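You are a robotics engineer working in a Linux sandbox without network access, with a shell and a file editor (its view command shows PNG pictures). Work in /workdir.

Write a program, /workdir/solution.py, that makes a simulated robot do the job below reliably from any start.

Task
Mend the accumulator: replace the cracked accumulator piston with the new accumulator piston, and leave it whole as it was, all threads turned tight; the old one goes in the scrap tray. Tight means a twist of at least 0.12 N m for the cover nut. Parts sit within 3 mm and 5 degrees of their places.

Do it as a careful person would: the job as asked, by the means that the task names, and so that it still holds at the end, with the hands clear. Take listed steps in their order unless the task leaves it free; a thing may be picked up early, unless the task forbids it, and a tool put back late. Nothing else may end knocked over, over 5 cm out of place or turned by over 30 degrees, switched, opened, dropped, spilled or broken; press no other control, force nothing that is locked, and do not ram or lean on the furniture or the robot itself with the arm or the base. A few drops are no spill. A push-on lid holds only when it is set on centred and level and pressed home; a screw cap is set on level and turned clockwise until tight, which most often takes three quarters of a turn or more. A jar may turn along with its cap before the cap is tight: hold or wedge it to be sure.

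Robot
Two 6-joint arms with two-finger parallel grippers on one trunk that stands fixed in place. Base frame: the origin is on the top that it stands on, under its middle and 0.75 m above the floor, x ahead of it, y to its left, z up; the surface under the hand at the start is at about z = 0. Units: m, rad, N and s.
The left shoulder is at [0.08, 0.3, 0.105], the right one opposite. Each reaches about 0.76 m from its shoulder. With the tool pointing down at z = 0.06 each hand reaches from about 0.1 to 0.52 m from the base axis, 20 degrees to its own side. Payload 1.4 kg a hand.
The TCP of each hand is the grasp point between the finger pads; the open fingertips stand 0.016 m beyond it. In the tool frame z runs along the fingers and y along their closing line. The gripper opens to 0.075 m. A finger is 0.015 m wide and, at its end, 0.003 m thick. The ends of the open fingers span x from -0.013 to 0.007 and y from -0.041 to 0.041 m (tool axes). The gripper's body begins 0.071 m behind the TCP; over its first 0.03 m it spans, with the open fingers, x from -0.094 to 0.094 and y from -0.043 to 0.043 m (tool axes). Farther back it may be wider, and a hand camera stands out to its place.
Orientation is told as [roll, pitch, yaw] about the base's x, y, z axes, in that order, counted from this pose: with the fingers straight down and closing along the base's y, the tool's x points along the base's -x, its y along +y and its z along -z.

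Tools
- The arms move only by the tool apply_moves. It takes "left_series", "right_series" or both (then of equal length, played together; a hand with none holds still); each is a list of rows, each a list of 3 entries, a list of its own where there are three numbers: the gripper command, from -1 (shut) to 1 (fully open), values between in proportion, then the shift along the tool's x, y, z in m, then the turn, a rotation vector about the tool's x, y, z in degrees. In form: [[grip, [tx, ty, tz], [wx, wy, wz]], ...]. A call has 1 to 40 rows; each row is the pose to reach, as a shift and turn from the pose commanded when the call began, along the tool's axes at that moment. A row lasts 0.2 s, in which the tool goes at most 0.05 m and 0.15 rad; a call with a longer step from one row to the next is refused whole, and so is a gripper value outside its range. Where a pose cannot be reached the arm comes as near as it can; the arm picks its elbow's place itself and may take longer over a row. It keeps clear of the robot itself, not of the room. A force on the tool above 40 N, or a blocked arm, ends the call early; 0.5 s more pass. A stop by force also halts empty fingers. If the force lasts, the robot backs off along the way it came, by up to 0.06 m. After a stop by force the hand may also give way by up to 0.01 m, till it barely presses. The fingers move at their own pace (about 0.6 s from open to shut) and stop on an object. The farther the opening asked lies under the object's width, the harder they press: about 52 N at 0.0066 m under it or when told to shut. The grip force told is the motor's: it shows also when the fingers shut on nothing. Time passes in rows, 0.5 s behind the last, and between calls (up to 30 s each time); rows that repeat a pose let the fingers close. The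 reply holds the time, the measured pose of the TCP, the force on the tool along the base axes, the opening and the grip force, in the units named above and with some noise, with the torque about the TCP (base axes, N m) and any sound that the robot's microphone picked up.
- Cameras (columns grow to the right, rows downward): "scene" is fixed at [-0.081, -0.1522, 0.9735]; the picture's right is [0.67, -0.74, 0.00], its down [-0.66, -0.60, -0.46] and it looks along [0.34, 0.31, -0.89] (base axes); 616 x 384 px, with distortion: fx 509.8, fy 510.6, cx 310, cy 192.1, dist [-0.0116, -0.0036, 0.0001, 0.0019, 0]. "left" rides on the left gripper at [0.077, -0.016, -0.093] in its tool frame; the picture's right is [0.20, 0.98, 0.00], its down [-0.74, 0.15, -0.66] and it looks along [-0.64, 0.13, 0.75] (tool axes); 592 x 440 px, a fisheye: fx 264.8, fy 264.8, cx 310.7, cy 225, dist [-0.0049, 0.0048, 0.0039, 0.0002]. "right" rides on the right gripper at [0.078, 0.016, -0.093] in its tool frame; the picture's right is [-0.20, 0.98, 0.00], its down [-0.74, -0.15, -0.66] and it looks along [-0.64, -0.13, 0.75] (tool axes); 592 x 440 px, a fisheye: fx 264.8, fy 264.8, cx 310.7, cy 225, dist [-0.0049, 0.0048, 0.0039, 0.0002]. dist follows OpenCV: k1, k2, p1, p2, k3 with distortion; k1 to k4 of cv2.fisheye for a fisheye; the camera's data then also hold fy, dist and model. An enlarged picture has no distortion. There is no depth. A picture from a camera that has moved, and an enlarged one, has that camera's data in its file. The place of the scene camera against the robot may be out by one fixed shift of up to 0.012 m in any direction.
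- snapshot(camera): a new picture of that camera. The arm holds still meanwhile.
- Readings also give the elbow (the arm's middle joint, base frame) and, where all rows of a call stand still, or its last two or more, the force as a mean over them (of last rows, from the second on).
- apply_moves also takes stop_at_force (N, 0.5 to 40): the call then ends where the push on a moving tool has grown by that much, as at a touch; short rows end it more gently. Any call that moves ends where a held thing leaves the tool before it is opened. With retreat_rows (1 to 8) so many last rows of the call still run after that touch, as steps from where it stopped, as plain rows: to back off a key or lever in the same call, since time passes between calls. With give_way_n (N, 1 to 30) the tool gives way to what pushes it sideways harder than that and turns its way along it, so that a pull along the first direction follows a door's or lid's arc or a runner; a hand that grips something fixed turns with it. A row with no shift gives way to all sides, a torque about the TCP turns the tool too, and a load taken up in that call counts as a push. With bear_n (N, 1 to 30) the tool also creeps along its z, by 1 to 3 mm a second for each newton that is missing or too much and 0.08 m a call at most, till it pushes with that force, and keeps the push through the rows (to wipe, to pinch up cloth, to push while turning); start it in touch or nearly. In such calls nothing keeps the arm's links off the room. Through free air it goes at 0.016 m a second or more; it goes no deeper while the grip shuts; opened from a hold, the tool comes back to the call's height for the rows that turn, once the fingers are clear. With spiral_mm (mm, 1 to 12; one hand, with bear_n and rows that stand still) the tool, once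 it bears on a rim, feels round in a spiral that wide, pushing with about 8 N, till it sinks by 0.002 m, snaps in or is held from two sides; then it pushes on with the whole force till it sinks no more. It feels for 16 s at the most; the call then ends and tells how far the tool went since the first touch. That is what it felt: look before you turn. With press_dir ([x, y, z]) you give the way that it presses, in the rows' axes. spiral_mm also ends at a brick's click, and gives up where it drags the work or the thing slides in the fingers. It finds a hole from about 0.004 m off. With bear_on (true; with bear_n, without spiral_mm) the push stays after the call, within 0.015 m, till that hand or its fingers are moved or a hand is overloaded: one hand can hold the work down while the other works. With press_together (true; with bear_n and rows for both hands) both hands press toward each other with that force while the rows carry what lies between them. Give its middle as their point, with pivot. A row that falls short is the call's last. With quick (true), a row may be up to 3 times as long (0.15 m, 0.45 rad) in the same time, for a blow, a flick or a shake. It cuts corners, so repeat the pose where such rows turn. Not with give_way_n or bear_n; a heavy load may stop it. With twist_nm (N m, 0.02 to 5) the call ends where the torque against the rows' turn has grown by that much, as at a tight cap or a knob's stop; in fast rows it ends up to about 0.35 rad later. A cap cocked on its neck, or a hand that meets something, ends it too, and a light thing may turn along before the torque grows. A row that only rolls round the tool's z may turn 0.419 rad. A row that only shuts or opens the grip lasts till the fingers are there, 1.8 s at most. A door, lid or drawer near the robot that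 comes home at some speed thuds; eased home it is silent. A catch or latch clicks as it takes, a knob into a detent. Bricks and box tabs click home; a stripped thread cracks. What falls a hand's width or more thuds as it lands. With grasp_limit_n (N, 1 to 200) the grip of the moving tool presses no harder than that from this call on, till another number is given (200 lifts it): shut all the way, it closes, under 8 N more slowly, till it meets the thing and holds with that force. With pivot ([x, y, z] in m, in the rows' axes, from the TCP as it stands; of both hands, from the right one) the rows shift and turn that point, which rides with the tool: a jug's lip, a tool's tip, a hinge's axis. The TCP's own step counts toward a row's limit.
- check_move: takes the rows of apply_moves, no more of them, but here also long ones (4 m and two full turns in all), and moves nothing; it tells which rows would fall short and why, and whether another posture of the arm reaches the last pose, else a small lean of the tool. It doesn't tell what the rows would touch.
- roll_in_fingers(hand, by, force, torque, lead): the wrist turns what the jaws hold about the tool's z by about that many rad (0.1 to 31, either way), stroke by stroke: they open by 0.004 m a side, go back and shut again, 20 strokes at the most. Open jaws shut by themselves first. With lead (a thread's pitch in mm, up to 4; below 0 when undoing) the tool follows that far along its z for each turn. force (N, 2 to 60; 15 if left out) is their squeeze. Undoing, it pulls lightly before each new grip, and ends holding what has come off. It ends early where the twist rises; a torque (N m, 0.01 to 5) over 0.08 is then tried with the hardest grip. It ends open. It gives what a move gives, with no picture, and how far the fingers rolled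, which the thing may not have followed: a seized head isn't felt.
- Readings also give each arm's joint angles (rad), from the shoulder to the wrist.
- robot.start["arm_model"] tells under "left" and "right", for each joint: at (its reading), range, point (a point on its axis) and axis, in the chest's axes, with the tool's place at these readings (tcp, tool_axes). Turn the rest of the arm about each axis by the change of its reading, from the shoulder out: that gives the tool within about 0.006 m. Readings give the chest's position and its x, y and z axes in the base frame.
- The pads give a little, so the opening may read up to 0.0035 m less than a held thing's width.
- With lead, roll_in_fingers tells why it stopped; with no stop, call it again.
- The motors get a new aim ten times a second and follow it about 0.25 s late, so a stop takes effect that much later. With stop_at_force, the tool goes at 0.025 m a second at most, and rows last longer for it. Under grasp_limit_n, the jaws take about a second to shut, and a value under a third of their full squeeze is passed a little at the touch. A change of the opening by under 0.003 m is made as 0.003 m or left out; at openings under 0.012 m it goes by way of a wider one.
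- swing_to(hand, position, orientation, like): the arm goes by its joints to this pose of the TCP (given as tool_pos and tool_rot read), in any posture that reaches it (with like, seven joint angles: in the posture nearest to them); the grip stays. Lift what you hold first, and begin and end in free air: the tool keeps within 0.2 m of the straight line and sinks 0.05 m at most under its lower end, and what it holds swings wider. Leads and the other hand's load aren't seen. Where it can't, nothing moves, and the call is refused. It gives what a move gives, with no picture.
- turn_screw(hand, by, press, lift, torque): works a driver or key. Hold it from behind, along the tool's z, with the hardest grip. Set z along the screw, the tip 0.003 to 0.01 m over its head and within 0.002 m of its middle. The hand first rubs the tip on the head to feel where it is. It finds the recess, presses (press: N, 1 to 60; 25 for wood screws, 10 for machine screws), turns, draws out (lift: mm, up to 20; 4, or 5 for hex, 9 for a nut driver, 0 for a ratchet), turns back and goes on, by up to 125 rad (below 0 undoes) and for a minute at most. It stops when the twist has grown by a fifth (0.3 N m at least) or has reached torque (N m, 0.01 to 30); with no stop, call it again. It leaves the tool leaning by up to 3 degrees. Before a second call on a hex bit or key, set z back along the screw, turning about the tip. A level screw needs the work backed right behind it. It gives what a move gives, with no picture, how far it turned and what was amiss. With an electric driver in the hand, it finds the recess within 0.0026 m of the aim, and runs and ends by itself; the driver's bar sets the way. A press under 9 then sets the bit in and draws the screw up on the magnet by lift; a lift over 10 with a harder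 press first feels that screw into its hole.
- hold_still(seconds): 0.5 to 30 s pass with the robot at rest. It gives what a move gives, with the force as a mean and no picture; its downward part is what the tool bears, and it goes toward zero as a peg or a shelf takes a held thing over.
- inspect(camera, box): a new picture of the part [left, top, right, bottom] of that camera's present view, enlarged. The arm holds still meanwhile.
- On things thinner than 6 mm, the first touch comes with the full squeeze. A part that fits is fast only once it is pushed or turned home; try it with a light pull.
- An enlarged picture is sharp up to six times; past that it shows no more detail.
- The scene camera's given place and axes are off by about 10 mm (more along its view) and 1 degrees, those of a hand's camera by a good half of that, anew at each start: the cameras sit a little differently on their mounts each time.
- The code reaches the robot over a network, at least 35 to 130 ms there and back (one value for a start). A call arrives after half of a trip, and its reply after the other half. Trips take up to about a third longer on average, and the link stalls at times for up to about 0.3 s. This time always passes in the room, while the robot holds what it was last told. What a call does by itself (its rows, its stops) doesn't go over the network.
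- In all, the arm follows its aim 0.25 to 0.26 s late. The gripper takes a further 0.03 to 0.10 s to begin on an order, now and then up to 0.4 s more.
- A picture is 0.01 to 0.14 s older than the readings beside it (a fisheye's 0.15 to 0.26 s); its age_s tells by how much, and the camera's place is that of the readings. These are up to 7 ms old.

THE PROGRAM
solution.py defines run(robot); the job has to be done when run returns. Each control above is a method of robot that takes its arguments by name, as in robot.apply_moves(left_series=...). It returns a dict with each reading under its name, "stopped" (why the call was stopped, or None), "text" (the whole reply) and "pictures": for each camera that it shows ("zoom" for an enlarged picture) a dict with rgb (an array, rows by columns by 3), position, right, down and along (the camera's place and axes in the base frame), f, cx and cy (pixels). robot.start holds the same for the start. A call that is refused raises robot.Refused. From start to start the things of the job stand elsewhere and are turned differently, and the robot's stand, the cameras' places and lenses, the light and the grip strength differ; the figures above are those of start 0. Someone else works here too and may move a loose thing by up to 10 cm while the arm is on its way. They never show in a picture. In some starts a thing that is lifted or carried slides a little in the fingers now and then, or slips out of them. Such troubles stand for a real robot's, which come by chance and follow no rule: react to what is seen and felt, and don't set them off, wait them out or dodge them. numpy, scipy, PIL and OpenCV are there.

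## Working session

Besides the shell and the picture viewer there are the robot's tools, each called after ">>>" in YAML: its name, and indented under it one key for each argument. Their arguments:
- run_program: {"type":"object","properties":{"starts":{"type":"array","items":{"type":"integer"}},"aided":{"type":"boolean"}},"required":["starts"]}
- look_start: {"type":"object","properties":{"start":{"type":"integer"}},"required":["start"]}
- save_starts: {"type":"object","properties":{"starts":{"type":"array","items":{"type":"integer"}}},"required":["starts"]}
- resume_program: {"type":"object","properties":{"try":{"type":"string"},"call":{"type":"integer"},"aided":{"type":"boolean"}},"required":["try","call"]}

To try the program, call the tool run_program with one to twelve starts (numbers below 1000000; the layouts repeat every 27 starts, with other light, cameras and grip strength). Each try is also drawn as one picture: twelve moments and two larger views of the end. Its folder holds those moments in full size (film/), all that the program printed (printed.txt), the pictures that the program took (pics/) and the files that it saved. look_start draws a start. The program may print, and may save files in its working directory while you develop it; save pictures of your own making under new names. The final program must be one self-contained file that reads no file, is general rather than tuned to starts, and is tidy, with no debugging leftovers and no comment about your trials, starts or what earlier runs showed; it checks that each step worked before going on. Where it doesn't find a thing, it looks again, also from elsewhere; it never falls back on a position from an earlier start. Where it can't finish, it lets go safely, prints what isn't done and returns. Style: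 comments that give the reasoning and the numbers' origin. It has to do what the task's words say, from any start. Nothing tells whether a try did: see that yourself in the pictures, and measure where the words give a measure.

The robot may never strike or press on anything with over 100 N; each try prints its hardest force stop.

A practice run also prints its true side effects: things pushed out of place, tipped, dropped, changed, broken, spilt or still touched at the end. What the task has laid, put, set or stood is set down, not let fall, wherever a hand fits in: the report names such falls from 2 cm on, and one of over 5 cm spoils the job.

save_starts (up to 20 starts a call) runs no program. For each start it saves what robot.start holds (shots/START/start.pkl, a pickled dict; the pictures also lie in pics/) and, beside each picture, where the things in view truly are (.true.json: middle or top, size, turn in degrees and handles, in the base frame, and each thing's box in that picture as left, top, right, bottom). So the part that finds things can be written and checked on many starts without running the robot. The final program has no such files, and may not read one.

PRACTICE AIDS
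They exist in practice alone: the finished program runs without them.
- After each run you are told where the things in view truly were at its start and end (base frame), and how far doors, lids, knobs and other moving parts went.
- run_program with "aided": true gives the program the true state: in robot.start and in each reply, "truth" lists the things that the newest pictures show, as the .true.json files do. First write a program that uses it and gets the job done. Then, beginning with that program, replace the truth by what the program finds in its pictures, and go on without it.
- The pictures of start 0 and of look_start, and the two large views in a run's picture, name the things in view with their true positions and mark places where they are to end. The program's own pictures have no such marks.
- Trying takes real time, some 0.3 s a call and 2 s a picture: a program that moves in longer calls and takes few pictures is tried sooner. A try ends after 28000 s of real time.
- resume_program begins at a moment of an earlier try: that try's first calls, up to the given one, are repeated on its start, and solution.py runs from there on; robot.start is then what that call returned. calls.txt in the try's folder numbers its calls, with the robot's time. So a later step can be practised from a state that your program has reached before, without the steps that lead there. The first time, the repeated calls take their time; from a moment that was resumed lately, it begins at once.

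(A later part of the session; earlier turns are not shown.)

```bash
cd /workdir; cat src/a_geom.py src/b_shapes.py
```

```text
import re

import cv2
import numpy as np
from scipy.optimize import least_squares
from scipy.spatial import ConvexHull
from scipy.spatial.transform import Rotation as Rot

# ---------------------------------------------------------------- poses (4 x 4, m and rad)

DOWN = np.diag([-1.0, 1.0, -1.0])       # the tool's axes with the fingers straight down
THIRD = 2 * np.pi / 3


def frame(R=np.eye(3), p=(0, 0, 0)):
    T = np.eye(4)
    T[:3, :3], T[:3, 3] = R, p
    return T


def turn(x, y, z):
    return Rot.from_rotvec([x, y, z]).as_matrix()


def flat(x, y, z=0.0, yaw=0.0):
    return frame(turn(0, 0, yaw), (x, y, z))


def inv(T):
    return frame(T[:3, :3].T, -T[:3, :3].T @ T[:3, 3])


def put(T, points):
    return np.asarray(points) @ T[:3, :3].T + T[:3, 3]


def step(x):
    """The pose of a shift and a rotation vector; gap() is its inverse."""
    return frame(turn(*x[3:]), x[:3])


def gap(T):
    return np.r_[T[:3, 3], Rot.from_matrix(T[:3, :3]).as_rotvec()]


def unit(v):
    return v / np.maximum(np.linalg.norm(v, axis=-1, keepdims=True), 1e-12)


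def wrap(angle, period=2 * np.pi):
    return (angle + period / 2) % period - period / 2


def raised(T, dz):
    return flat(0, 0, dz) @ T


def yaw_of(T):
    return np.arctan2(T[1, 0] - T[0, 1], T[0, 0] + T[1, 1])


def heading(T):
    """Where a hand faces: its camera looks that way and the fingers widen toward it."""
    return yaw_of(T @ frame(DOWN))


def stance(p, yaw, lean=0.0):
    """A hand at p, facing yaw, with the fingers leaning forward from straight down."""
    return frame(turn(0, 0, yaw) @ turn(0, -lean, 0) @ DOWN, p)


def apart(A, B):
    return np.linalg.norm(A[:2, 3] - B[:2, 3])


def circle(r, n=24, at=(0, 0), phase=0.0):
    a = phase + np.arange(n) * 2 * np.pi / n
    return np.c_[np.cos(a), np.sin(a)] * r + at


def box(x0, x1, y0, y1):
    return np.array([(x0, y0), (x1, y0), (x1, y1), (x0, y1)])


def lattice(span, pitch):
    """Shifts that fill +-span along each axis."""
    axes = [np.arange(-int(s / pitch), int(s / pitch) + 1) * pitch for s in span]
    return np.stack(np.meshgrid(*axes, indexing="ij"), -1).reshape(-1, 3)

# ---------------------------------------------------------------- outline models


class Shape:
    """The edges that a thing shows in a picture, and the convex solids that hide edges."""

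    def __init__(self, slack=0.0001):
        self.points, self.tangents = np.zeros((0, 3)), np.zeros((0, 3))
        self.solids, self.rods, self.slack = [], [], slack      # slack: how far its size may be off

    def _mark(self, points, tangents):
        self.points, self.tangents = np.r_[self.points, points], np.r_[self.tangents, tangents]
        return self

    def line(self, a, b, n):
        a, b = np.array(a, float), np.array(b, float)
        return self._mark(a + (b - a) * ((np.arange(n) + 0.5) / n)[:, None], np.tile(unit(b - a), (n, 1)))

    def loop(self, corners, z, pitch):
        for a, b in zip(corners, np.roll(corners, 1, 0)):
            self.line(np.r_[a, z], np.r_[b, z], max(2, int(np.linalg.norm(b - a) / pitch)))
        return self

    def arc(self, r, z, n, at=(0, 0), span=(0, 2 * np.pi)):
        a = span[0] + (np.arange(n) + 0.5) / n * (span[1] - span[0])
        return self._mark(np.c_[r * np.cos(a) + at[0], r * np.sin(a) + at[1], np.full(n, z)],
                          np.c_[-np.sin(a), np.cos(a), np.zeros(n)])

    def prism(self, corners, z0, z1):
        side = unit(np.roll(corners, -1, 0) - corners)
        normal = np.c_[side[:, 1], -side[:, 0], np.zeros(len(side))]
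        walls = np.c_[normal, (normal[:, :2] * corners).sum(1)]
        self.solids.append(np.r_[walls, [[0, 0, 1, z1], [0, 0, -1, -z0]]])
        return self

    def hull(self, points):
        self.solids.append(np.unique(ConvexHull(points).equations.round(7), axis=0) * [1, 1, 1, -1])
        return self

    def rod(self, r, z0, z1, n, at=(0, 0)):
        """An upright cylinder, whose two side edges depend on where it is seen from."""
        self.rods.append((np.array(at), r, z0, z1, n))
        return self.prism(circle(r, 20, at), z0, z1)

    def add(self, other, T=np.eye(4), edges=True):
        if edges:
            self._mark(put(T, other.points), other.tangents @ T[:3, :3].T)
            self.rods += [(put(T, np.r_[c, 0])[:2], r, z0 + T[2, 3], z1 + T[2, 3], n)
                          for c, r, z0, z1, n in other.rods]
        for planes in other.solids:
            normal = planes[:, :3] @ T[:3, :3].T
            self.solids.append(np.c_[normal, planes[:, 3] + normal @ T[:3, 3]])
        return self

    @property
    def middle(self):
        return np.array([0, 0, (self.points[:, 2].min() + self.points[:, 2].max()) / 2])

    @property
    def radius(self):
        return np.linalg.norm(self.points[:, :2], axis=1).max()

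    def distance(self, points):
        """About how far each point lies outside the solids."""
        return np.min([(points @ planes[:, :3].T - planes[:, 3]).max(1) for planes in self.solids], axis=0)

    def edges(self, eye):
        """The edge points and their tangents that are in sight from eye."""
        sides = Shape()._mark(self.points, self.tangents)
        for c, r, z0, z1, n in self.rods:
            d = eye[:2] - c
            half = np.arccos(min(1, r / max(np.linalg.norm(d), 1e-6)))
            for a in np.arctan2(d[1], d[0]) + np.array([half, -half]):
                xy = c + r * np.array([np.cos(a), np.sin(a)])
                sides.line(np.r_[xy, z0], np.r_[xy, z1], n)
        seen = ~self.hides(eye, sides.points)
        return sides.points[seen], sides.tangents[seen]

    def hides(self, eye, points, grow=-0.0002):
        """Which rays from eye to the points pass through a solid, grown by so much."""
        hidden = np.zeros(len(points), bool)
        for planes in self.solids:
            rate = (points - eye) @ planes[:, :3].T
            t = (planes[:, 3] + grow - planes[:, :3] @ eye) / np.where(np.abs(rate) < 1e-12, 1e-12, rate)
            enter, leave = np.where(rate < 0, t, 0).max(1), np.where(rate >= 0, t, 1).min(1)
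            hidden |= np.maximum(enter, 0) < np.minimum(leave, 1)
        return hidden


# The parts' sizes were measured from hand-camera pictures. The accumulator's frame has its origin
# on the table under the bore, and x toward the stud opposite the label. Each loose part has its
# origin in the middle of its foot.
STUD_R, STUD_TOP = 0.053, 0.072         # the studs' circle and their tops
SEAT, DECK = 0.052, 0.059               # the cover lies on SEAT, the nuts on DECK
PISTON_Z, SPRING_Z = 0.028, 0.046       # the feet of the fitted piston and of the spring on it
TRAY_FLOOR = 0.004


def lobed(shape, z0, z1):
    """Adds the three-eared plate that body and cover have in common."""
    a = np.linspace(-1.41, 1.41, 9)
    tip, root = np.c_[STUD_R + 0.012 * np.cos(a), 0.012 * np.sin(a)], np.array([0.0326, 0.0153])
    ear = Shape().prism(np.r_[[root * [1, -1]], tip, [root]], z0, z1)
    for z in (z0, z1):
        ear.line(np.r_[root * [1, -1], z], np.r_[tip[0], z], 10).line(np.r_[root, z], np.r_[tip[-1], z], 10)
        ear.arc(0.012, z, 14, (STUD_R, 0), (a[0], a[-1]))
        if z == z1 or z == 0:
            ear.arc(0.036, z, 16, span=(0.44, THIRD - 0.44))
    for k in range(3):
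        shape.add(ear, flat(0, 0, 0, k * THIRD))
    return shape.prism(circle(0.036), z0, z1)


def make_body():
    plate = box(-0.045, 0.045, -0.05, 0.05)
    shape = Shape().prism(plate, 0, 0.0049).loop(plate, 0.0049, 0.004).prism(circle(0.036), 0, SEAT)
    shape.loop(box(-0.0438, -0.0351, -0.028, 0.028), 0.0061, 0.0025)        # the label
    for bolt in box(-0.036, 0.036, -0.041, 0.041):
        shape.arc(0.0065, 0.0068, 12, bolt).prism(circle(0.0048, 8, bolt), 0, 0.0105)
    for c in circle(STUD_R, 3):
        shape.arc(0.003, STUD_TOP, 12, c).rod(0.004, SEAT, STUD_TOP - 0.001, 6, c)
    return lobed(shape, 0.042, SEAT)


def make_cover(holes):
    shape = lobed(Shape(), 0, 0.007).rod(0.019, 0.007, 0.028, 6).prism(circle(0.017), 0.02, 0.030)
    for c in circle(STUD_R, 3) if holes else ():
        shape.arc(0.0046, 0.007, 16, c)
    return shape.arc(0.017, 0.030, 40).arc(0.019, 0.028, 30).arc(0.019, 0.0071, 30)


def make_nut():
    corners = circle(0.0088, 6)
    shape = Shape().prism(corners, 0, 0.0109).loop(corners, 0.0109, 0.0015)
    for c in corners:
        shape.line(np.r_[c, 0.002], np.r_[c, 0.0109], 4)
    return shape.arc(0.0095, 0.0003, 30).arc(0.0042, 0.0109, 20)


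def make_stem():
    shape = Shape().rod(0.008, 0.025, 0.042, 10).prism(circle(0.006), 0.04, 0.044)
    return shape.arc(0.008, 0.042, 20).arc(0.006, 0.044, 20)


def make_piston():
    shape = make_stem().rod(0.0275, 0, 0.018, 4).prism(circle(0.008), 0.018, 0.03)
    return shape.arc(0.0275, 0.018, 70).arc(0.0275, 0.001, 30)


def make_spring():
    shape = Shape(0.0003).rod(0.0115, 0.001, 0.028, 14)         # coils make a rough outline
    return shape.arc(0.0117, 0.028, 36).arc(0.0087, 0.028, 28).arc(0.0116, 0.002, 30)


def make_tray():
    shape = Shape().prism(box(-0.064, 0.064, -0.049, 0.049), 0, TRAY_FLOOR)
    for k in range(4):
        a, b = (0.065, 0.05) if k % 2 else (0.05, 0.065)
        wall = Shape().prism(box(0.006 - a, a - 0.006, b - 0.004, b - 0.001), 0, 0.027)
        wall.line((0.01 - a, b, 0.027), (a - 0.01, b, 0.027), 24).arc(0.01, 0.027, 4, (a - 0.01, b - 0.01), (0, np.pi / 2))
        shape.add(wall, flat(0, 0, 0, (k + 1) * np.pi / 2))
    return shape


def make_fingers(width):
    """Both fingers at that opening, in the tool's frame."""
    shape = Shape()
    for side in (1, -1):
        def corner(x, y, z):
            return np.array([x, side * (width / 2 + y), z])

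        def part(p, q, u0, u1, n):
            shape.line(p + (q - p) * u0, p + (q - p) * u1, n)

        near, far = corner(0.0066, -0.0002, 0.016), corner(-0.0065, -0.0002, 0.016)
        slope, root = corner(-0.0377, 0.0012, -0.020), corner(0.0075, 0.002, -0.06)
        tip, knee = corner(0.0066, 0.0027, 0.016), corner(0.0061, 0.0077, -0.0101)
        shoulder = corner(0.0063, 0.020, -0.040)
        part(near, far, 0.15, 0.8, 8)
        part(far, slope, 0.08, 1, 22)
        part(tip, knee, 0.1, 0.95, 14)
        part(knee, shoulder, 0.05, 1, 22)
        part(near, tip, 0.3, 0.7, 2)
        shape.hull([near, far, 2 * slope - far, root, tip, knee, corner(-0.0065, 0.002, 0.016),
                    corner(-0.06, 0.005, -0.056), corner(0.006, 0.0077, -0.06)])
        shape.hull([knee, knee + 1.7 * (shoulder - knee), root, corner(0.006, 0.002, -0.01),
                    corner(-0.04, 0.003, -0.06), corner(-0.04, 0.025, -0.06)])
    return shape


def hand_points(width):
    """Points on the fingers' outer edges and on the underside of the gripper's body (its given span)."""
    u = np.linspace(0, 1, 9)[:, None]
    edges = [(1 - u) * (x0, width / 2 + 0.003, 0.016) + u * (x1, width / 2 + 0.025, -0.056)
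             for x0, x1 in ((0.007, 0.007), (-0.007, -0.069))]
    body = lattice((0.094, 0.047, 0), 0.0155) + (0, 0, -0.071)
    return np.concatenate(edges + [edge * (1, -1, 1) for edge in edges] + [body])


COVER, NUT, PISTON, SPRING, TRAY = make_cover(True), make_nut(), make_piston(), make_spring(), make_tray()
STEM = make_stem()                                                          # all that a fitted piston shows
OPEN_BODY = make_body().arc(0.0294, SEAT, 60)                               # with the bore's chamfer
CLOSED_BODY = make_body().add(make_cover(False), flat(0, 0, SEAT))
```

```bash
cd /workdir; cat src/c_vision.py
```

```text
# ---------------------------------------------------------------- finding outlines in pictures


class View:
    """A picture with its gradients. pose is the camera's; blockers (shape, pose) hide what is behind."""

    def __init__(self, picture, pose=None):
        self.rgb, self.f = picture["rgb"], picture["f"]
        self.centre, self.size = np.array([picture["cx"], picture["cy"]]), np.array(self.rgb.shape[1::-1])
        self.pose, self.blockers = camera_pose(picture) if pose is None else pose, []
        self.maps = {}
        self.smooth = cv2.GaussianBlur(self.rgb.astype(np.float32), (0, 0), 0.8)
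        # Contrast is taken against the local brightness, so that edges in shadow count alike.
        level = 32 * (cv2.blur(self.smooth.mean(2), (31, 31))[..., None] + 25)
        self.gx, self.gy = cv2.Scharr(self.smooth, -1, 1, 0) / level, cv2.Scharr(self.smooth, -1, 0, 1) / level

    def pixel(self, points):
        p = (points - self.pose[:3, 3]) @ self.pose[:3, :3]
        return self.f * p[..., :2] / np.maximum(p[..., 2:], 1e-3) + self.centre

    def shows(self, points, grow=0.0006):
        uv = self.pixel(points)
        seen = (uv > 3).all(-1) & (uv < self.size - 4).all(-1)
        for shape, T in self.blockers:
            seen &= ~shape.hides(put(inv(T), self.pose[:3, 3]), put(inv(T), points), grow)
        return seen

    def outline(self, shape, T):
        """The edge points (the shape's own frame) that face the camera, their pixels and normals."""
        points, tangents = shape.edges(put(np.linalg.inv(T), self.pose[:3, 3]))
        uv = self.pixel(put(T, points))
        return points, uv, unit(self.pixel(put(T, points + 1e-4 * tangents)) - uv)[:, ::-1] * [1, -1]

    def share(self, shape, T):
        """How much of that outline nothing hides."""
        return self.shows(put(T, self.outline(shape, T)[0])).mean()

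    def colours(self):
        """Brightness, redness and yellowness against the table's grey, which takes out light and cast."""
        grey = self.smooth.mean(2)
        level = np.percentile(grey, 40)             # the table is the commonest thing, and a dark one
        table = np.median(self.smooth[np.abs(grey - level) <= 0.2 * level], axis=0)
        r, g, b = np.moveaxis((self.smooth + 4) / (table + 4), 2, 0)
        return (r + g + b) / 3, (r - g) / (r + g + b), (g - b) / (r + g + b)

    def edge_maps(self, slack):
        """For eight directions, how surely such an edge passes within slack pixels."""
        if slack in self.maps:
            return list(self.maps[slack])
        maps, disc = self.maps.setdefault(slack, []), cv2.getStructuringElement(cv2.MORPH_ELLIPSE, (2 * round(slack) + 1,) * 2)
        for angle in np.arange(8) * np.pi / 8:
            c, s = float(np.cos(angle)), float(np.sin(angle))
            across, along = self.gx * c + self.gy * s, self.gy * c - self.gx * s
            edge = np.maximum(np.sqrt((across ** 2).mean(2)) - 2 * np.sqrt((along ** 2).mean(2)), 0) ** 2
            maps.append(cv2.GaussianBlur(cv2.dilate(edge / (edge + 0.025 ** 2), disc), (0, 0), 0.7 * slack))
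        return list(maps)


def camera_pose(picture):
    U, _, V = np.linalg.svd(np.array([picture["right"], picture["down"], picture["along"]]).T)
    return frame(U @ V, picture["position"])


def sample(image, uv):
    return cv2.remap(image, uv.astype(np.float32), None, cv2.INTER_LINEAR, borderMode=cv2.BORDER_REPLICATE)


def above(value, limit, softness):
    return np.clip(0.5 + (value - limit) / (2 * softness), 0, 1)


# How well a pixel's brightness, redness and yellowness suit each material (0 to 1).
def grey(light, red, yellow):
    return above(0.06, np.hypot(red, yellow), 0.025)


def bare(light, red, yellow):
    return grey(light, red, yellow) * above(2.0, light, 0.25)


def white(light, red, yellow):
    return grey(light, red, yellow) * above(light, 1.35, 0.2)


def brass(light, red, yellow):
    return above(yellow, 0.07, 0.03) * above(yellow, 0.8 * red, 0.03)


def brown(light, red, yellow):
    return above(red + yellow, 0.07, 0.03) * above(0.3, red, 0.05)


def scarlet(light, red, yellow):
    return above(red, 0.15, 0.06) * above(0.07, yellow, 0.04)


def rate(view, shape, poses, shifts, pitch, tint=None, alone=True):
    """How much the picture looks like the shape (0 to 1), for each of the poses and each shift.

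    The outline has to lie on edges. With a tint, the inside must also have that colour, and round a
    thing that stands alone there must be bare table, which rules out the leaflet's prints of it.
    """
    middle = poses[0][:3, 3] + shifts.mean(0)
    distance = np.linalg.norm(middle - view.pose[:3, 3])
    maps = view.edge_maps(max(1.0, round(pitch * view.f / distance) / 2))
    if tint:
        colours = view.colours()
        maps += [tint(*colours), bare(*colours)]
    # What is hidden or outside the picture speaks neither for nor against.
    u, v = np.meshgrid(*(np.arange(4, n, 8) for n in view.size))
    rays = np.c_[(np.c_[u.ravel(), v.ravel()] - view.centre) / view.f, np.ones(u.size)] @ view.pose[:3, :3].T
    reach = (put(poses[0], shape.middle)[2] - view.pose[2, 3]) / np.minimum(rays[:, 2:], -0.05)
    seen = view.shows(view.pose[:3, 3] + rays * np.abs(reach), 0.001).reshape(u.shape)
    seen = cv2.resize(seen.astype(np.uint8), tuple(view.size), interpolation=cv2.INTER_NEAREST)
    maps = np.pad(np.where(seen, np.array(maps), 0.25), ((0, 0), (1, 1), (1, 1)), constant_values=0.25)

    scores = np.zeros((len(poses), len(shifts)))
    # Which edges show is worked out once for all the shifts within about 13 degrees of view.
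    cells = np.unique(np.round((shifts - shifts.mean(0)) / (0.23 * distance)), axis=0, return_inverse=True)[1].ravel()
    for cell in range(cells.max() + 1):
        some = shifts[cells == cell]

        def mean(layer, points):
            uv = np.clip(view.pixel(points + some[:, None]) + 1.5, 0, view.size + 1).astype(int)
            return maps[layer, uv[..., 1], uv[..., 0]].mean(1) if len(points) else 0.0

        for k, T in enumerate(poses):
            there = frame(p=some.mean(0)) @ T
            points, _, normal = view.outline(shape, there)
            few = slice(None, None, 1 + len(points) // 150)
            sector = np.round(np.arctan2(normal[:, 1], normal[:, 0]) / np.pi * 8).astype(int) % 8
            score = mean(sector[few], put(T, points[few]))
            if tint:
                spokes, eye = points[few][::2] - shape.middle, put(inv(there), view.pose[:3, 3])
                rim = shape.middle + 1.1 * spokes + 0.003 * unit(spokes)
                rim = rim[~shape.hides(eye, eye + 2 * (rim - eye), 0.0015)]
                score = score * np.minimum(mean(8, put(T, shape.middle + 0.75 * spokes)) / 0.6, 1)
                score = score * (np.minimum(mean(9, put(T, rim)) / 0.6, 1) if alone else 1)
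            scores[k, cells == cell] = score
    return scores


def peaks(view, uv, normal, reach, keep=5):
    """Along each normal, the offsets (px) and strengths of the strongest edges within reach."""
    offsets, along = np.arange(-reach, reach + 1.0), normal[:, ::-1] * [1, -1]
    slope = 0
    for k in (-1.5, 0, 1.5):
        at = uv[:, None] + offsets[None, :, None] * normal[:, None] + k * along[:, None]
        slope = slope + (sample(view.gx, at) * normal[:, None, :1] + sample(view.gy, at) * normal[:, None, 1:]) / 3
    edge = np.sqrt((slope ** 2).mean(2))
    left, mid, right = edge[:, :-2], edge[:, 1:-1], edge[:, 2:]
    top = np.where((mid > left) & (mid >= right), mid, 0)
    best = np.argsort(-top, 1)[:, :keep]
    vertex = (0.5 * (left - right) / np.minimum(left - 2 * mid + right, -1e-9)).clip(-0.5, 0.5)
    return offsets[1:-1][best] + np.take_along_axis(vertex, best, 1), np.take_along_axis(top, best, 1)


def pull(offsets, strengths, now, width):
    """Where the nearby edges draw each point to, and how surely (0 to 1)."""
    weight = strengths / (strengths + 0.03) * np.exp(-0.5 * ((offsets - now[:, None]) / width) ** 2)
    total = weight.sum(1)
    return (weight * offsets).sum(1) / (total + 1e-9), total / (total + 0.1)


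def fit(terms, T, sigma, first=None, widths=(5, 3.5, 2.5, 1.5, 1, 0.7)):
    """Moves a pose T till the outlines of terms (view, shape) lie on edges.

    sigma says how far it may go (shifts and turns in the shape's own axes), first is a better guess
    to begin from, and the catch narrows through widths (px). Gives the pose and the share of the
    outline that lies on a clear edge.
    """
    # The size is a seventh unknown: it is all that one picture tells of distance, and must not count for too much.
    sigma = np.r_[sigma, terms[0][1].slack / terms[0][1].radius]
    x = np.zeros(7) if first is None else np.r_[gap(inv(T) @ first), 0]

    def pose(x):
        return T @ step(x[:6]) @ np.diag([1 + x[6]] * 3 + [1])

    for width in widths:
        marks = []
        for view, shape in terms:
            outline = view.outline(shape, pose(x))
            seen = view.shows(put(pose(x), outline[0]))
            if seen.sum() < 12:
                return T, 0.0
            marks.append((view, *(part[seen] for part in outline)))
        found = [peaks(view, uv, normal, int(3 * width + 3)) for view, _, uv, normal in marks]
        offsets, strengths = (np.concatenate(part) for part in zip(*found))

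        def moved(x):
            at = pose(x)
            return np.concatenate([((view.pixel(put(at, points)) - uv) * normal).sum(1)
                                   for view, points, uv, normal in marks])

        J = np.array([(moved(x + 1e-6 * e) - moved(x)) / 1e-6 for e in np.eye(7)]).T
        for _ in range(8):
            now = moved(x)
            aim, weight = pull(offsets, strengths, now, width)
            weight = weight / (2 * width + 1) ** 2
            x = x + np.linalg.solve(J.T @ (J * weight[:, None]) + np.diag(sigma ** -2),
                                    J.T @ (weight * (aim - now)) - x / sigma ** 2)
    near = np.abs(offsets - moved(x)[:, None]) < 1.5
    return T @ step(x[:6]), ((strengths * near).max(1) > 0.025).mean()


def search(view, shape, poses, shifts, pitch, sigma, tint=None, alone=True, tries=3):
    """The best of all poses and shifts, fitted: its pose and its rating."""
    scores = rate(view, shape, poses, shifts, pitch, tint, alone)
    found = []
    for _ in range(tries):
        k, n = np.unravel_index(scores.argmax(), scores.shape)
        T, _ = fit([(view, shape)], frame(p=shifts[n]) @ poses[k], sigma)
        found.append((T, rate(view, shape, [T], np.zeros((1, 3)), 0.001, tint, alone)[0, 0]))
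        alike = [np.linalg.norm(gap(inv(poses[k]) @ P)[3:]) < 0.25 for P in poses]
        scores[np.ix_(alike, np.linalg.norm(shifts - shifts[n], axis=1) < 2.5 * pitch)] = 0
    return max(found, key=lambda result: result[1])
```

```bash
cd /workdir; cat src/d_arm.py
```

```text
# ---------------------------------------------------------------- one arm

JOINTS = [0, 1, 3, 4, 5, 6]             # the readings' third joint is a fixed one
# Friction holds each joint till its aim lies this far off (rad; measured by reversing each joint).
STICK = np.array([0.006, 0.020, 0.012, 0.012, 0.0125, 0.012])
# A run-up: more than each joint's backlash of 0.005 rad, and some 6 mm downward for the hand.
RUN_UP = np.array([0.010, 0.010, 0.012, -0.022, 0.010, 0.010])
FULL = 0.075                            # the gripper's opening


def read_tool(reply, side):
    return frame(Rot.from_euler("xyz", reply[side + "_tool_rot"]).as_matrix() @ DOWN, reply[side + "_tool_pos"])


class Chain:
    """An arm's kinematics, from the robot's own model of it."""

    def __init__(self, start, side):
        model = start["arm_model"][side]
        chest = frame(np.array(start["chest axes"]).T, start["chest position"])
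        self.rest, self.range = np.array(model["at"])[JOINTS], np.array(model["range"])[JOINTS].T
        self.points = put(chest, np.array(model["point"])[JOINTS])
        self.axes = unit(np.array(model["axis"])[JOINTS]) @ chest[:3, :3].T
        U, _, V = np.linalg.svd(np.array(model["tool_axes"]).T)
        self.home, self.base = chest @ frame(U @ V, model["tcp"]), self.points[0, :2]

    def links(self, q):
        """The tool's pose, with the point and the axis of each joint."""
        T, points, axes = np.eye(4), [], []
        turns = Rot.from_rotvec(self.axes * (q - self.rest)[:, None]).as_matrix()
        for p, a, R in zip(self.points, self.axes, turns):
            points.append(put(T, p))
            axes.append(T[:3, :3] @ a)
            T = T @ frame(R, p - R @ p)
        return T @ self.home, np.array(points), np.array(axes)

    def tool(self, q):
        return self.links(q)[0]

    def joints(self, T, q):
        """The joint angles near q that give the pose T, limits aside; None if there are none."""
        for _ in range(25):
            now, points, axes = self.links(q)
            miss = np.r_[T[:3, 3] - now[:3, 3], Rot.from_matrix(T[:3, :3] @ now[:3, :3].T).as_rotvec()]
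            if np.abs(miss).max() < 1e-5:
                return q
            J = np.c_[np.cross(axes, now[:3, 3] - points), axes].T
            change = np.linalg.solve(J.T @ J + 1e-7 * np.eye(6), J.T @ miss)
            q = q + change * min(1, 0.4 / np.abs(change).max())
        return None

    def bearing(self, p):
        return np.arctan2(p[1] - self.base[1], p[0] - self.base[0])

    def span(self, p):
        return np.linalg.norm(p[:2] - self.base)

    def polar(self, T):
        """Bearing, distance, height, lean (two parts) and roll: paths run straight in these."""
        b = self.bearing(T[:3, 3])
        R = turn(0, 0, -b) @ T[:3, :3] @ DOWN
        lean = unit(np.array([-R[1, 2], R[0, 2]])) * np.arccos(min(1, R[2, 2]))
        return np.r_[b, self.span(T[:3, 3]), T[2, 3], lean, yaw_of(frame(turn(*-lean, 0) @ R))]

    def cartesian(self, u):
        return frame(turn(0, 0, u[0]) @ turn(u[3], u[4], 0) @ turn(0, 0, u[5]) @ DOWN,
                     np.r_[self.base + u[1] * np.array([np.cos(u[0]), np.sin(u[0])]), u[2]])


class Hand:
    """Moves one arm to true poses.

    The joints truly stand at their readings plus an offset, which is learnt from pictures of the
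    bolted-down accumulator. Each aim is put ahead of the wanted angle by the joint's friction and
    by its sag under load, which is learnt from where it comes to rest.
    """

    def __init__(self, robot, side):
        self.robot, self.side, self.chain = robot, side, Chain(robot.start, side)
        self.offset, self.sag, self.way = np.zeros((3, 6))
        self._read(robot.start)
        self.aim, self.opening, self.adrift = self.chain.tool(self.q), self.width, True
        self.lens = robot.start["pictures"][side]
        self.mount = inv(read_tool(robot.start, side)) @ camera_pose(self.lens)

    def _read(self, reply):
        self.reply = reply
        self.q = self.chain.joints(read_tool(reply, self.side), np.array(reply[self.side + "_joint angles"])[JOINTS])
        self.width = reply[self.side + "_grip_width"]

    @property
    def pose(self):
        return self.chain.tool(self.q + self.offset)

    def _joints(self, u):
        """The readings for a polar pose, or None where the wrist's pitch or the elbow forbids it."""
        guess = self.chain.rest.copy()
        guess[[0, 5]] = self.chain.axes[0, 2] * u[[0, 5]] * [1, -1]        # the two arms are mirrored
        q = self.chain.joints(self.chain.cartesian(u), guess)
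        if q is not None:
            q = q - self.offset
            # Room is left for the friction's lead, and the elbow stays clear of being stretched.
            if q[3] < self.chain.range[1, 3] - 0.03 and q[2] > 0.3:
                return q
        return None

    def _solve(self, u):
        """Far out and high up the fingers cannot point down: leans them outward as little as will do."""
        q, low, high = self._joints(u), 0.0, 0.9
        for _ in range(0 if q is not None else 8):
            lean = (low + high) / 2
            found = self._joints(u - [0, 0, 0, 0, lean, 0])
            q, low, high = (q, lean, high) if found is None else (found, low, lean)
        if q is None:
            raise Stuck("a place is out of the arm's reach")
        return q

    def _rows(self, poses):
        grip = float(np.clip(2 * self.opening / FULL - 1, -1, 1))
        rows, last = [], np.zeros(3)
        for T in poses:
            d = gap(inv(self.aim) @ T)
            other = d[3:] - 2 * np.pi * unit(d[3:])         # the same turn, past half a circle
            last = other if np.linalg.norm(other - last) < np.linalg.norm(d[3:] - last) else d[3:]
            rows.append([grip, d[:3].tolist(), np.degrees(last).tolist()])
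        return {self.side + "_series": rows}

    def _send(self, aims, **options):
        """Plays poses as rows, split to a row's limits (0.05 m, 0.15 rad; thrice that if quick)."""
        limit = np.array([0.045, 0.135]) * (3 if options.get("quick") else 1)
        poses = []
        for A, B in zip([self.aim] + aims, aims):
            d = gap(inv(A) @ B)
            n = max(1, int(np.ceil((np.linalg.norm(d.reshape(2, 3), axis=1) / limit).max())))
            poses += [A @ step(d * (k + 1) / n) for k in range(n)]
        for k in range(0, len(poses), 40):
            self._read(self.robot.apply_moves(**self._rows(poses[k:k + 40]), **options))
            self.aim = poses[k:k + 40][-1]
            if self.reply["stopped"] or "out of reach" in self.reply["text"]:
                self.aim, self.adrift = self.chain.tool(self.q), True
                return False
        return True

    def settle(self):
        """Rows count from the commanded pose, which a stop leaves known only roughly: sets it anew."""
        if self.adrift:
            aim, like = self._aim(self.q), np.insert(self.q, 2, 0).tolist()
            self._read(self.robot.swing_to(hand=self.side, position=aim[:3, 3].tolist(), like=like,
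                                           orientation=Rot.from_matrix(aim[:3, :3] @ DOWN).as_euler("xyz").tolist()))
            self.aim, self.adrift = aim, False

    def _path(self, goals, pace, swing):
        """The readings along a way through goals, at most pace (m) and swing (rad) apart."""
        way = [self.chain.polar(self.pose)]
        for goal in goals:
            a, b = way[-1], self.chain.polar(goal)
            d = b - a
            length = np.linalg.norm(d[:3] * [max(a[1], b[1]), 1, 1])
            n = int(np.ceil(max(length / pace, (abs(d[0] + d[5]) + 2 * np.linalg.norm(d[3:5])) / swing, 1e-6)))
            way += [a + d * (k + 1) / n for k in range(n)] + [b]    # the repeat keeps the corner
        return np.array([self.q] + [self._solve(u) for u in way[1:]])

    def holds(self, T):
        """Whether the arm takes that pose just as it is, with no lean added."""
        return self._joints(self.chain.polar(T)) is not None

    def can(self, *goals):
        """Whether the way through the goals is in reach and clear of the robot itself."""
        try:
            q = self._path(goals, 0.05, 0.3)[1:]
        except Stuck:
            return False
        if ((q < self.chain.range[0]) | (q > self.chain.range[1])).any():
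            return False
        # The aims stray from these poses by some mm, so they are tried 8 mm nearer to the arm's foot.
        poses = [self.chain.polar(self.chain.tool(a)) - [0, 0.008, 0, 0, 0, 0] for a in q[::-1 - len(q) // 40][::-1]]
        rows = self._rows([self.chain.cartesian(u) for u in poses])
        return "every row is in reach" in self.robot.check_move(**rows)["text"]

    def move(self, *goals, pace=0.03, swing=0.25, exact=False, **options):
        """Goes through the goals; False if it was stopped.

        An exact move ends with a short run-up from above, in which each joint always turns the same
        way. Friction and backlash then repeat, so that its miss can be learnt for the next one.
        """
        q = self._path(goals, pace, swing)
        if exact:
            q = np.r_[q[:-2], q[-1] - np.outer([1, 1, 1, 0.6, 0.3, 0], RUN_UP)]
        aims = []
        for before, angles in zip(q, q[1:]):
            self.way = np.clip(self.way + (angles - before) / 0.0015, -1, 1)    # reverses within 3 mrad
            aims.append(self._aim(angles + self.way * STICK))
        if swing > 0.135:
            options["quick"] = True
        done = self._send(aims, **options)
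        if done and exact:
            self.sag = np.clip(self.sag + 0.9 * (q[-1] - self.q), -0.04, 0.04)
        return done

    def _aim(self, q):
        return self.chain.tool(np.clip(q + self.sag, *(self.chain.range + [[0.004], [-0.004]])))

    def grip(self, opening):
        if opening != self.opening:
            self.opening = opening
            self._send([self.aim])

    def twist(self, angle):
        """Rolls the aim on, clockwise as seen from above, and holds it there for a steady reading."""
        self._send([self.aim @ flat(0, 0, 0, angle)] * 3)

    def correct(self, change):
        """Takes in that the hand truly lies at change @ pose."""
        self.offset = self.chain.joints(change @ self.pose, self.q + self.offset) - self.q

    def look(self, at, radius):
        """An enlarged picture of the space within radius of a point, by the fisheye's law."""
        d = put(inv(self.pose @ self.mount), at)
        uv = self.lens["f"] * np.arctan2(np.linalg.norm(d[:2]), d[2]) * unit(d[:2]) + [self.lens["cx"], self.lens["cy"]]
        half, size = self.lens["f"] * np.arcsin(min(radius / np.linalg.norm(d), 0.6)), self.lens["rgb"].shape[1::-1]
        uv = np.clip(uv, half / 2, size - half / 2)
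        part = np.clip([uv - half, uv + half], 0, size).astype(int).ravel().tolist()
        return View(self.robot.inspect(camera=self.side, box=part)["pictures"]["zoom"], self.pose @ self.mount)

    def calibrate(self):
        """The camera's given place is up to 20 mm off; the fingers that it sees tell where it is."""
        terms = []
        for opening in (FULL, 0.040, 0.014):
            self.grip(opening)
            view = self.look(put(self.pose, (-0.004, 0, -0.006)), 0.05)
            view.pose = self.mount
            terms.append((view, make_fingers(self.width)))
        shifts = lattice([0.028] * 3, 0.0014)
        scores = sum(rate(view, shape, [np.eye(4)], shifts, 0.0014)[0] for view, shape in terms)
        tool, match = fit(terms, np.eye(4), [0.008] * 3 + [0.006] * 3, frame(p=shifts[scores.argmax()]))
        say("calibrate %.2f" % match, mm(tool))  #D
        if match > 0.8:
            self.mount = inv(tool) @ self.mount
        return match > 0.8


class Stuck(Exception):
    """The job cannot go on; the text says why."""
```

```bash
cd /workdir; cat src/e_bench.py
```

```text
# ---------------------------------------------------------------- the things, and where they are

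TRAVEL = 0.098          # what moves about stays this high: 16 mm over the accumulator's top
TIP = 0.016             # the fingertips stand this far beyond the TCP
# How far a fit may move a thing from its guess: shifts (m), tilts and turn (rad).
STANDING = (0.005, 0.005, 0.003, 0.015, 0.015, 0.15)
SIGHTED = (0.005, 0.005, 0.005, 0.02, 0.02, 0.02)
GRIPPED = (0.0012, 0.0012, 0.003, 0.03, 0.03, 0.08)
SEATED = (0.0006, 0.0006, 0.002, 0.01, 0.01, 0.15)
SEEN = 0.45             # things rate 0.6 to 0.95, look-alikes and bare table under 0.3


class Thing:
    """A loose thing. It looks the same after a turn by period (0 if it is round).

    It is taken with the TCP grip above its foot, from that opening, and then reads width. seat is
    its place in the accumulator's frame. pose is where it was last seen, None if never.
    """

    def __init__(self, name, shape, tint, period, grip=0.0, opening=0.0, width=(0, 0), seat=None):
        self.name, self.shape, self.tint, self.period = name, shape, tint, period
        self.grip, self.opening, self.width, self.seat = grip, opening, width, seat
        self.pose, self.fitted = None, seat is not None

    def turns(self, T):
        """T and its turns, so close that the outline moves by little more than a search's pitch."""
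        n = int(np.ceil(self.period * self.shape.radius / (1.5 * self.pitch)))
        return [T @ flat(0, 0, 0, wrap(k * self.period / n, self.period)) for k in range(n)] or [T]

    @property
    def pitch(self):
        return max(0.0015, 0.08 * self.shape.radius)


class Bench:
    """What is known of the work place, and the looks that keep it true.

    The accumulator is bolted down, so its pose (base) fixes the frame of all other poses.
    """

    def __init__(self, robot):
        self.robot, self.hand, self.base = robot, None, None
        # The grips leave the fingertips 3 to 4 mm above whatever lies round each fitted part. The
        # widths are the parts' own, less up to 3.5 mm for the pads; a nut may be held by its flange.
        self.nuts = [Thing("cover nut", NUT, brass, np.pi / 3, 0.0205, 0.028, (0.0128, 0.0195),
                           flat(*c, DECK)) for c in circle(STUD_R, 3)]
        self.cover = Thing("cover", COVER, grey, THIRD, 0.027, 0.056, (0.034, 0.040), flat(0, 0, SEAT))
        self.spring = Thing("spring", SPRING, brass, 0, 0.028, 0.044, (0.020, 0.026), flat(0, 0, SPRING_Z))
        self.old, self.new = (Thing(name + " piston", PISTON, tint, 0, 0.043, 0.040, (0.0128, 0.0175), flat(0, 0, PISTON_Z))
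                              for name, tint in (("cracked", brown), ("new", white)))
        self.new.fitted = False
        self.tray = Thing("scrap tray", TRAY, scarlet, np.pi)
        self.things = self.nuts + [self.cover, self.spring, self.old, self.new, self.tray]
        # The thing in the fingers, and its pose in the tool's frame: when it was gripped, and now.
        self.load, self.gripped, self.held = None, None, None
        self.cells = lattice((0.3, 0.6, 0), 0.005) + (0.3, 0, 0)
        self.bare, self.places = np.zeros(len(self.cells), bool), {}

    @property
    def body(self):
        return CLOSED_BODY if self.cover.fitted else OPEN_BODY

    def solids(self, *but):
        """Shape and pose of all that stands about, save the things named."""
        found = [] if OPEN_BODY in but else [(OPEN_BODY, self.base)]
        return found + [(t.shape, t.pose) for t in self.things if t.pose is not None and t not in (self.load, *but)]

    def dress(self, view, *but):
        """Tells a hand camera's view where it is and what stands in its way."""
        pose = self.hand.pose
        view.pose, view.blockers = pose @ self.hand.mount, self.solids(*but) + [(make_fingers(self.hand.width), pose)]
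        if self.load and self.load not in but:
            view.blockers.append((self.load.shape, pose @ self.held))
        return view

    def overview(self):
        """Finds accumulator, tray and new piston with the scene camera; False without the first."""
        view = View(self.robot.snapshot(camera="scene")["pictures"]["scene"])
        area, level = (0.27, 0.42, 0), (0.005, 0.005, 0.002, 0.003, 0.003, 0.1)
        turns = [flat(0.28, 0, 0, yaw) for yaw in np.arange(60) * np.pi / 30]
        found, rating = search(view, CLOSED_BODY, turns, lattice((0.2, 0.36, 0), 0.005), 0.005, level, tries=4)
        say("scene acc %.2f" % rating, mm(found))  #D
        if rating < 0.55:
            return False
        self.move_base(flat(*found[:2, 3], 0, yaw_of(found)))
        view.blockers = [(CLOSED_BODY, self.base)]
        for thing, pitch in ((self.tray, 0.006), (self.new, 0.003)):
            found, rating = search(view, thing.shape, thing.turns(flat(0.28, 0)), lattice(area, pitch), pitch, level, thing.tint)
            say("scene", thing.name, "%.2f" % rating, mm(found))  #D
            if rating > 0.2:        # even a half-hidden thing tells where the hand should look first
                thing.pose = flat(*found[:2, 3], 0, yaw_of(found))
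        return True

    def move_base(self, base):
        for thing in self.things:
            if thing.fitted:
                thing.pose = base @ thing.seat
            elif thing.pose is not None:
                thing.pose = base @ inv(self.base) @ thing.pose
        self.base = base

    def anchor(self):
        """First sight of the accumulator from the hand, which may be 3 cm and some degrees off.

        Both the scene camera (by about 12 mm and 1 degree) and the joints (0.03 rad) are to blame,
        so the difference is shared between them in that proportion.
        """
        hand = self.hand
        view = self.dress(hand.look(put(self.base, (0, 0, 0.04)), 0.11), OPEN_BODY, self.cover, *self.nuts)
        turns = [self.base @ flat(0, 0, 0, yaw) for yaw in (-0.16, -0.08, 0, 0.08, 0.16)]
        seen, rating = search(view, self.body, turns, lattice((0.055, 0.055, 0.036), 0.004), 0.004,
                              (0.01, 0.01, 0.01, 0.06, 0.06, 0.06), tries=4)
        say("anchor %.2f" % rating, mm(inv(self.base) @ seen))  #D
        if rating < 0.5:
            return False
        from_tool = inv(hand.pose) @ seen

        def misfit(x):
            miss = gap(inv(self.base @ flat(x[6], x[7], 0, x[8])) @ hand.chain.tool(hand.q + x[:6]) @ from_tool)
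            return np.r_[miss / ([0.0005] * 3 + [0.003] * 3), x / ([0.03] * 6 + [0.012, 0.012, 0.02])]

        x = least_squares(misfit, np.zeros(9), x_scale=0.01).x
        hand.offset = x[:6]
        self.move_base(self.base @ flat(x[6], x[7], 0, x[8]))
        say("   offsets", x.round(3), mm(self.base))  #D
        return True

    def sight(self):
        """Looks at the accumulator, and corrects by it where the hand is and how it holds its load."""
        for _ in range(2):
            view = self.hand.look(put(self.base, (0, 0, 0.05)), 0.075)
            self.dress(view, OPEN_BODY, *[self.cover] * self.cover.fitted)
            for span, pitch, tries, enough in ((0.005, 0.0025, 1, 0.45), (0.027, 0.003, 3, 0.38)):
                seen, rating = search(view, self.body, [self.base], lattice([span] * 3, pitch), pitch, SIGHTED, tries=tries)
                note("sight", rating, inv(self.base) @ seen)  #D
                if rating > enough:
                    self.hand.correct(self.base @ inv(seen))
                    if self.load:
                        self.measure(view)
                    return view
        raise Stuck("the accumulator cannot be made out")

    def measure(self, view):
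        """Finds the load in the fingers anew: it may have slid, mostly along them."""
        pose, load = self.hand.pose, self.load
        shifts = lattice((0, 0, 0.012), 0.001)
        seen, rating = search(self.dress(view, load), load.shape, [pose @ self.gripped], shifts, 0.0015, GRIPPED, tries=2)
        note("held " + load.name, rating, inv(pose) @ seen @ frame(DOWN))  #D
        if rating > 0.35 and view.share(load.shape, seen) > 0.4:
            self.held = inv(pose) @ seen

    def at_seat(self, view, thing, rise=0.0):
        """Whether the picture shows a part at its seat, or up to rise above it; notes its pose if so."""
        guess = self.base @ raised(thing.seat, rise / 2)
        tint, shape = brass if thing.tint is brass else None, STEM if thing.shape is PISTON else thing.shape
        seen, rating = search(self.dress(view, thing), shape, thing.turns(guess) if tint else [guess],
                              lattice((0, 0, rise / 2 + 0.001), 0.001), 0.001, SEATED, tint, False, 2)
        note("seat " + thing.name, rating, inv(self.base @ thing.seat) @ seen)  #D
        off = gap(inv(guess) @ seen)
        if rating < SEEN or np.linalg.norm(off[:2]) > 0.003 or abs(off[2]) > rise / 2 + 0.0025:
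            return False
        thing.pose = seen
        return True

    def spot(self, view, thing, around, spans, alone=True):
        """Whether the picture shows a thing standing within one of the spans; notes its pose if so."""
        self.dress(view, thing)
        for span in spans:
            guess = flat(*around[:2], 0, 0 if thing.pose is None else yaw_of(thing.pose))
            if span < 0.03:
                guess = thing.pose
            seen, rating = search(view, thing.shape, thing.turns(guess), lattice((span, span, 0), thing.pitch),
                                  thing.pitch, STANDING, thing.tint, alone)
            note("spot %s %.0f" % (thing.name, span * 1000), rating, seen)  #D
            if rating > SEEN:
                thing.pose = seen
                return True
        return False

    def chart(self, view):
        """Notes which cells of the table a picture shows to be bare: its own grey, without edges."""
        near = np.linalg.norm(self.cells - view.pose[:3, 3], axis=1) < 0.36
        near[near] = self.dress(view).shows(self.cells[near], 0.004)
        edges = cv2.blur(np.sqrt((view.gx ** 2 + view.gy ** 2).mean(2)), (7, 7))
        uv = view.pixel(self.cells[near])[None]
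        self.bare[near] = (sample(bare(*view.colours()), uv) > 0.5)[0] & (sample(edges, uv) < 0.035)[0]

    def room(self, thing, taken, margin):
        """A place to lay a part down, with that margin round it and the fingers; None if there is none.

        It lies near the accumulator, and if it can where the fingers still point straight down after
        someone has moved the part by 10 cm.
        """
        grid = self.bare.reshape(-1, np.count_nonzero(self.cells[:, 0] == self.cells[0, 0])).astype(np.uint8)
        grid = cv2.medianBlur(grid, 3)              # single cells are only stains
        free = cv2.distanceTransform(np.pad(grid, 1), cv2.DIST_L2, 5)[1:-1, 1:-1].ravel() * 0.005
        for shape, T in self.solids(thing) + taken:
            tall = 0.015 * (shape is OPEN_BODY)
            gaps = np.linalg.norm(self.cells[:, :2] - T[:2, 3], axis=1) - shape.radius - tall
            free = np.minimum(free, shape.distance(put(inv(T), self.cells)) if shape is TRAY else gaps)
        span = np.linalg.norm(self.cells[:, :2] - self.hand.chain.base, axis=1)
        fits = (free >= max(thing.shape.radius, 0.028) + margin) & (span > 0.18) & (span < 0.42) & (self.cells[:, 0] > 0.12)
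        cost = np.linalg.norm(self.cells - self.base[:3, 3], axis=1) + 8 * np.maximum(np.abs(span - 0.29) - 0.05, 0)
        return flat(*self.cells[np.where(fits, cost, 9).argmin(), :2]) if fits.any() else None

    def plan(self, things):
        """Gives these parts their places, the largest first, with as wide a margin as can be had; returns it."""
        for margin in (0.035, 0.028, 0.021, 0.015, 0.010, 0.005):
            places = {}
            for thing in sorted(things, key=lambda t: -t.shape.radius):
                places[thing] = self.room(thing, [(t.shape, T) for t, T in places.items()], margin)
                if places[thing] is None:
                    break
            else:
                self.places.update(places)
                say("plan %.3f" % margin, [(T[:2, 3] * 1000).round().tolist() for T in places.values()])  #D
                return margin
        return 0

    def clearance(self, T, opening, *but):
        """How near the hand at T comes to what stands about."""
        points = put(T, hand_points(opening))
        return min(shape.distance(put(inv(at), points)).min() for shape, at in self.solids(*but))
```

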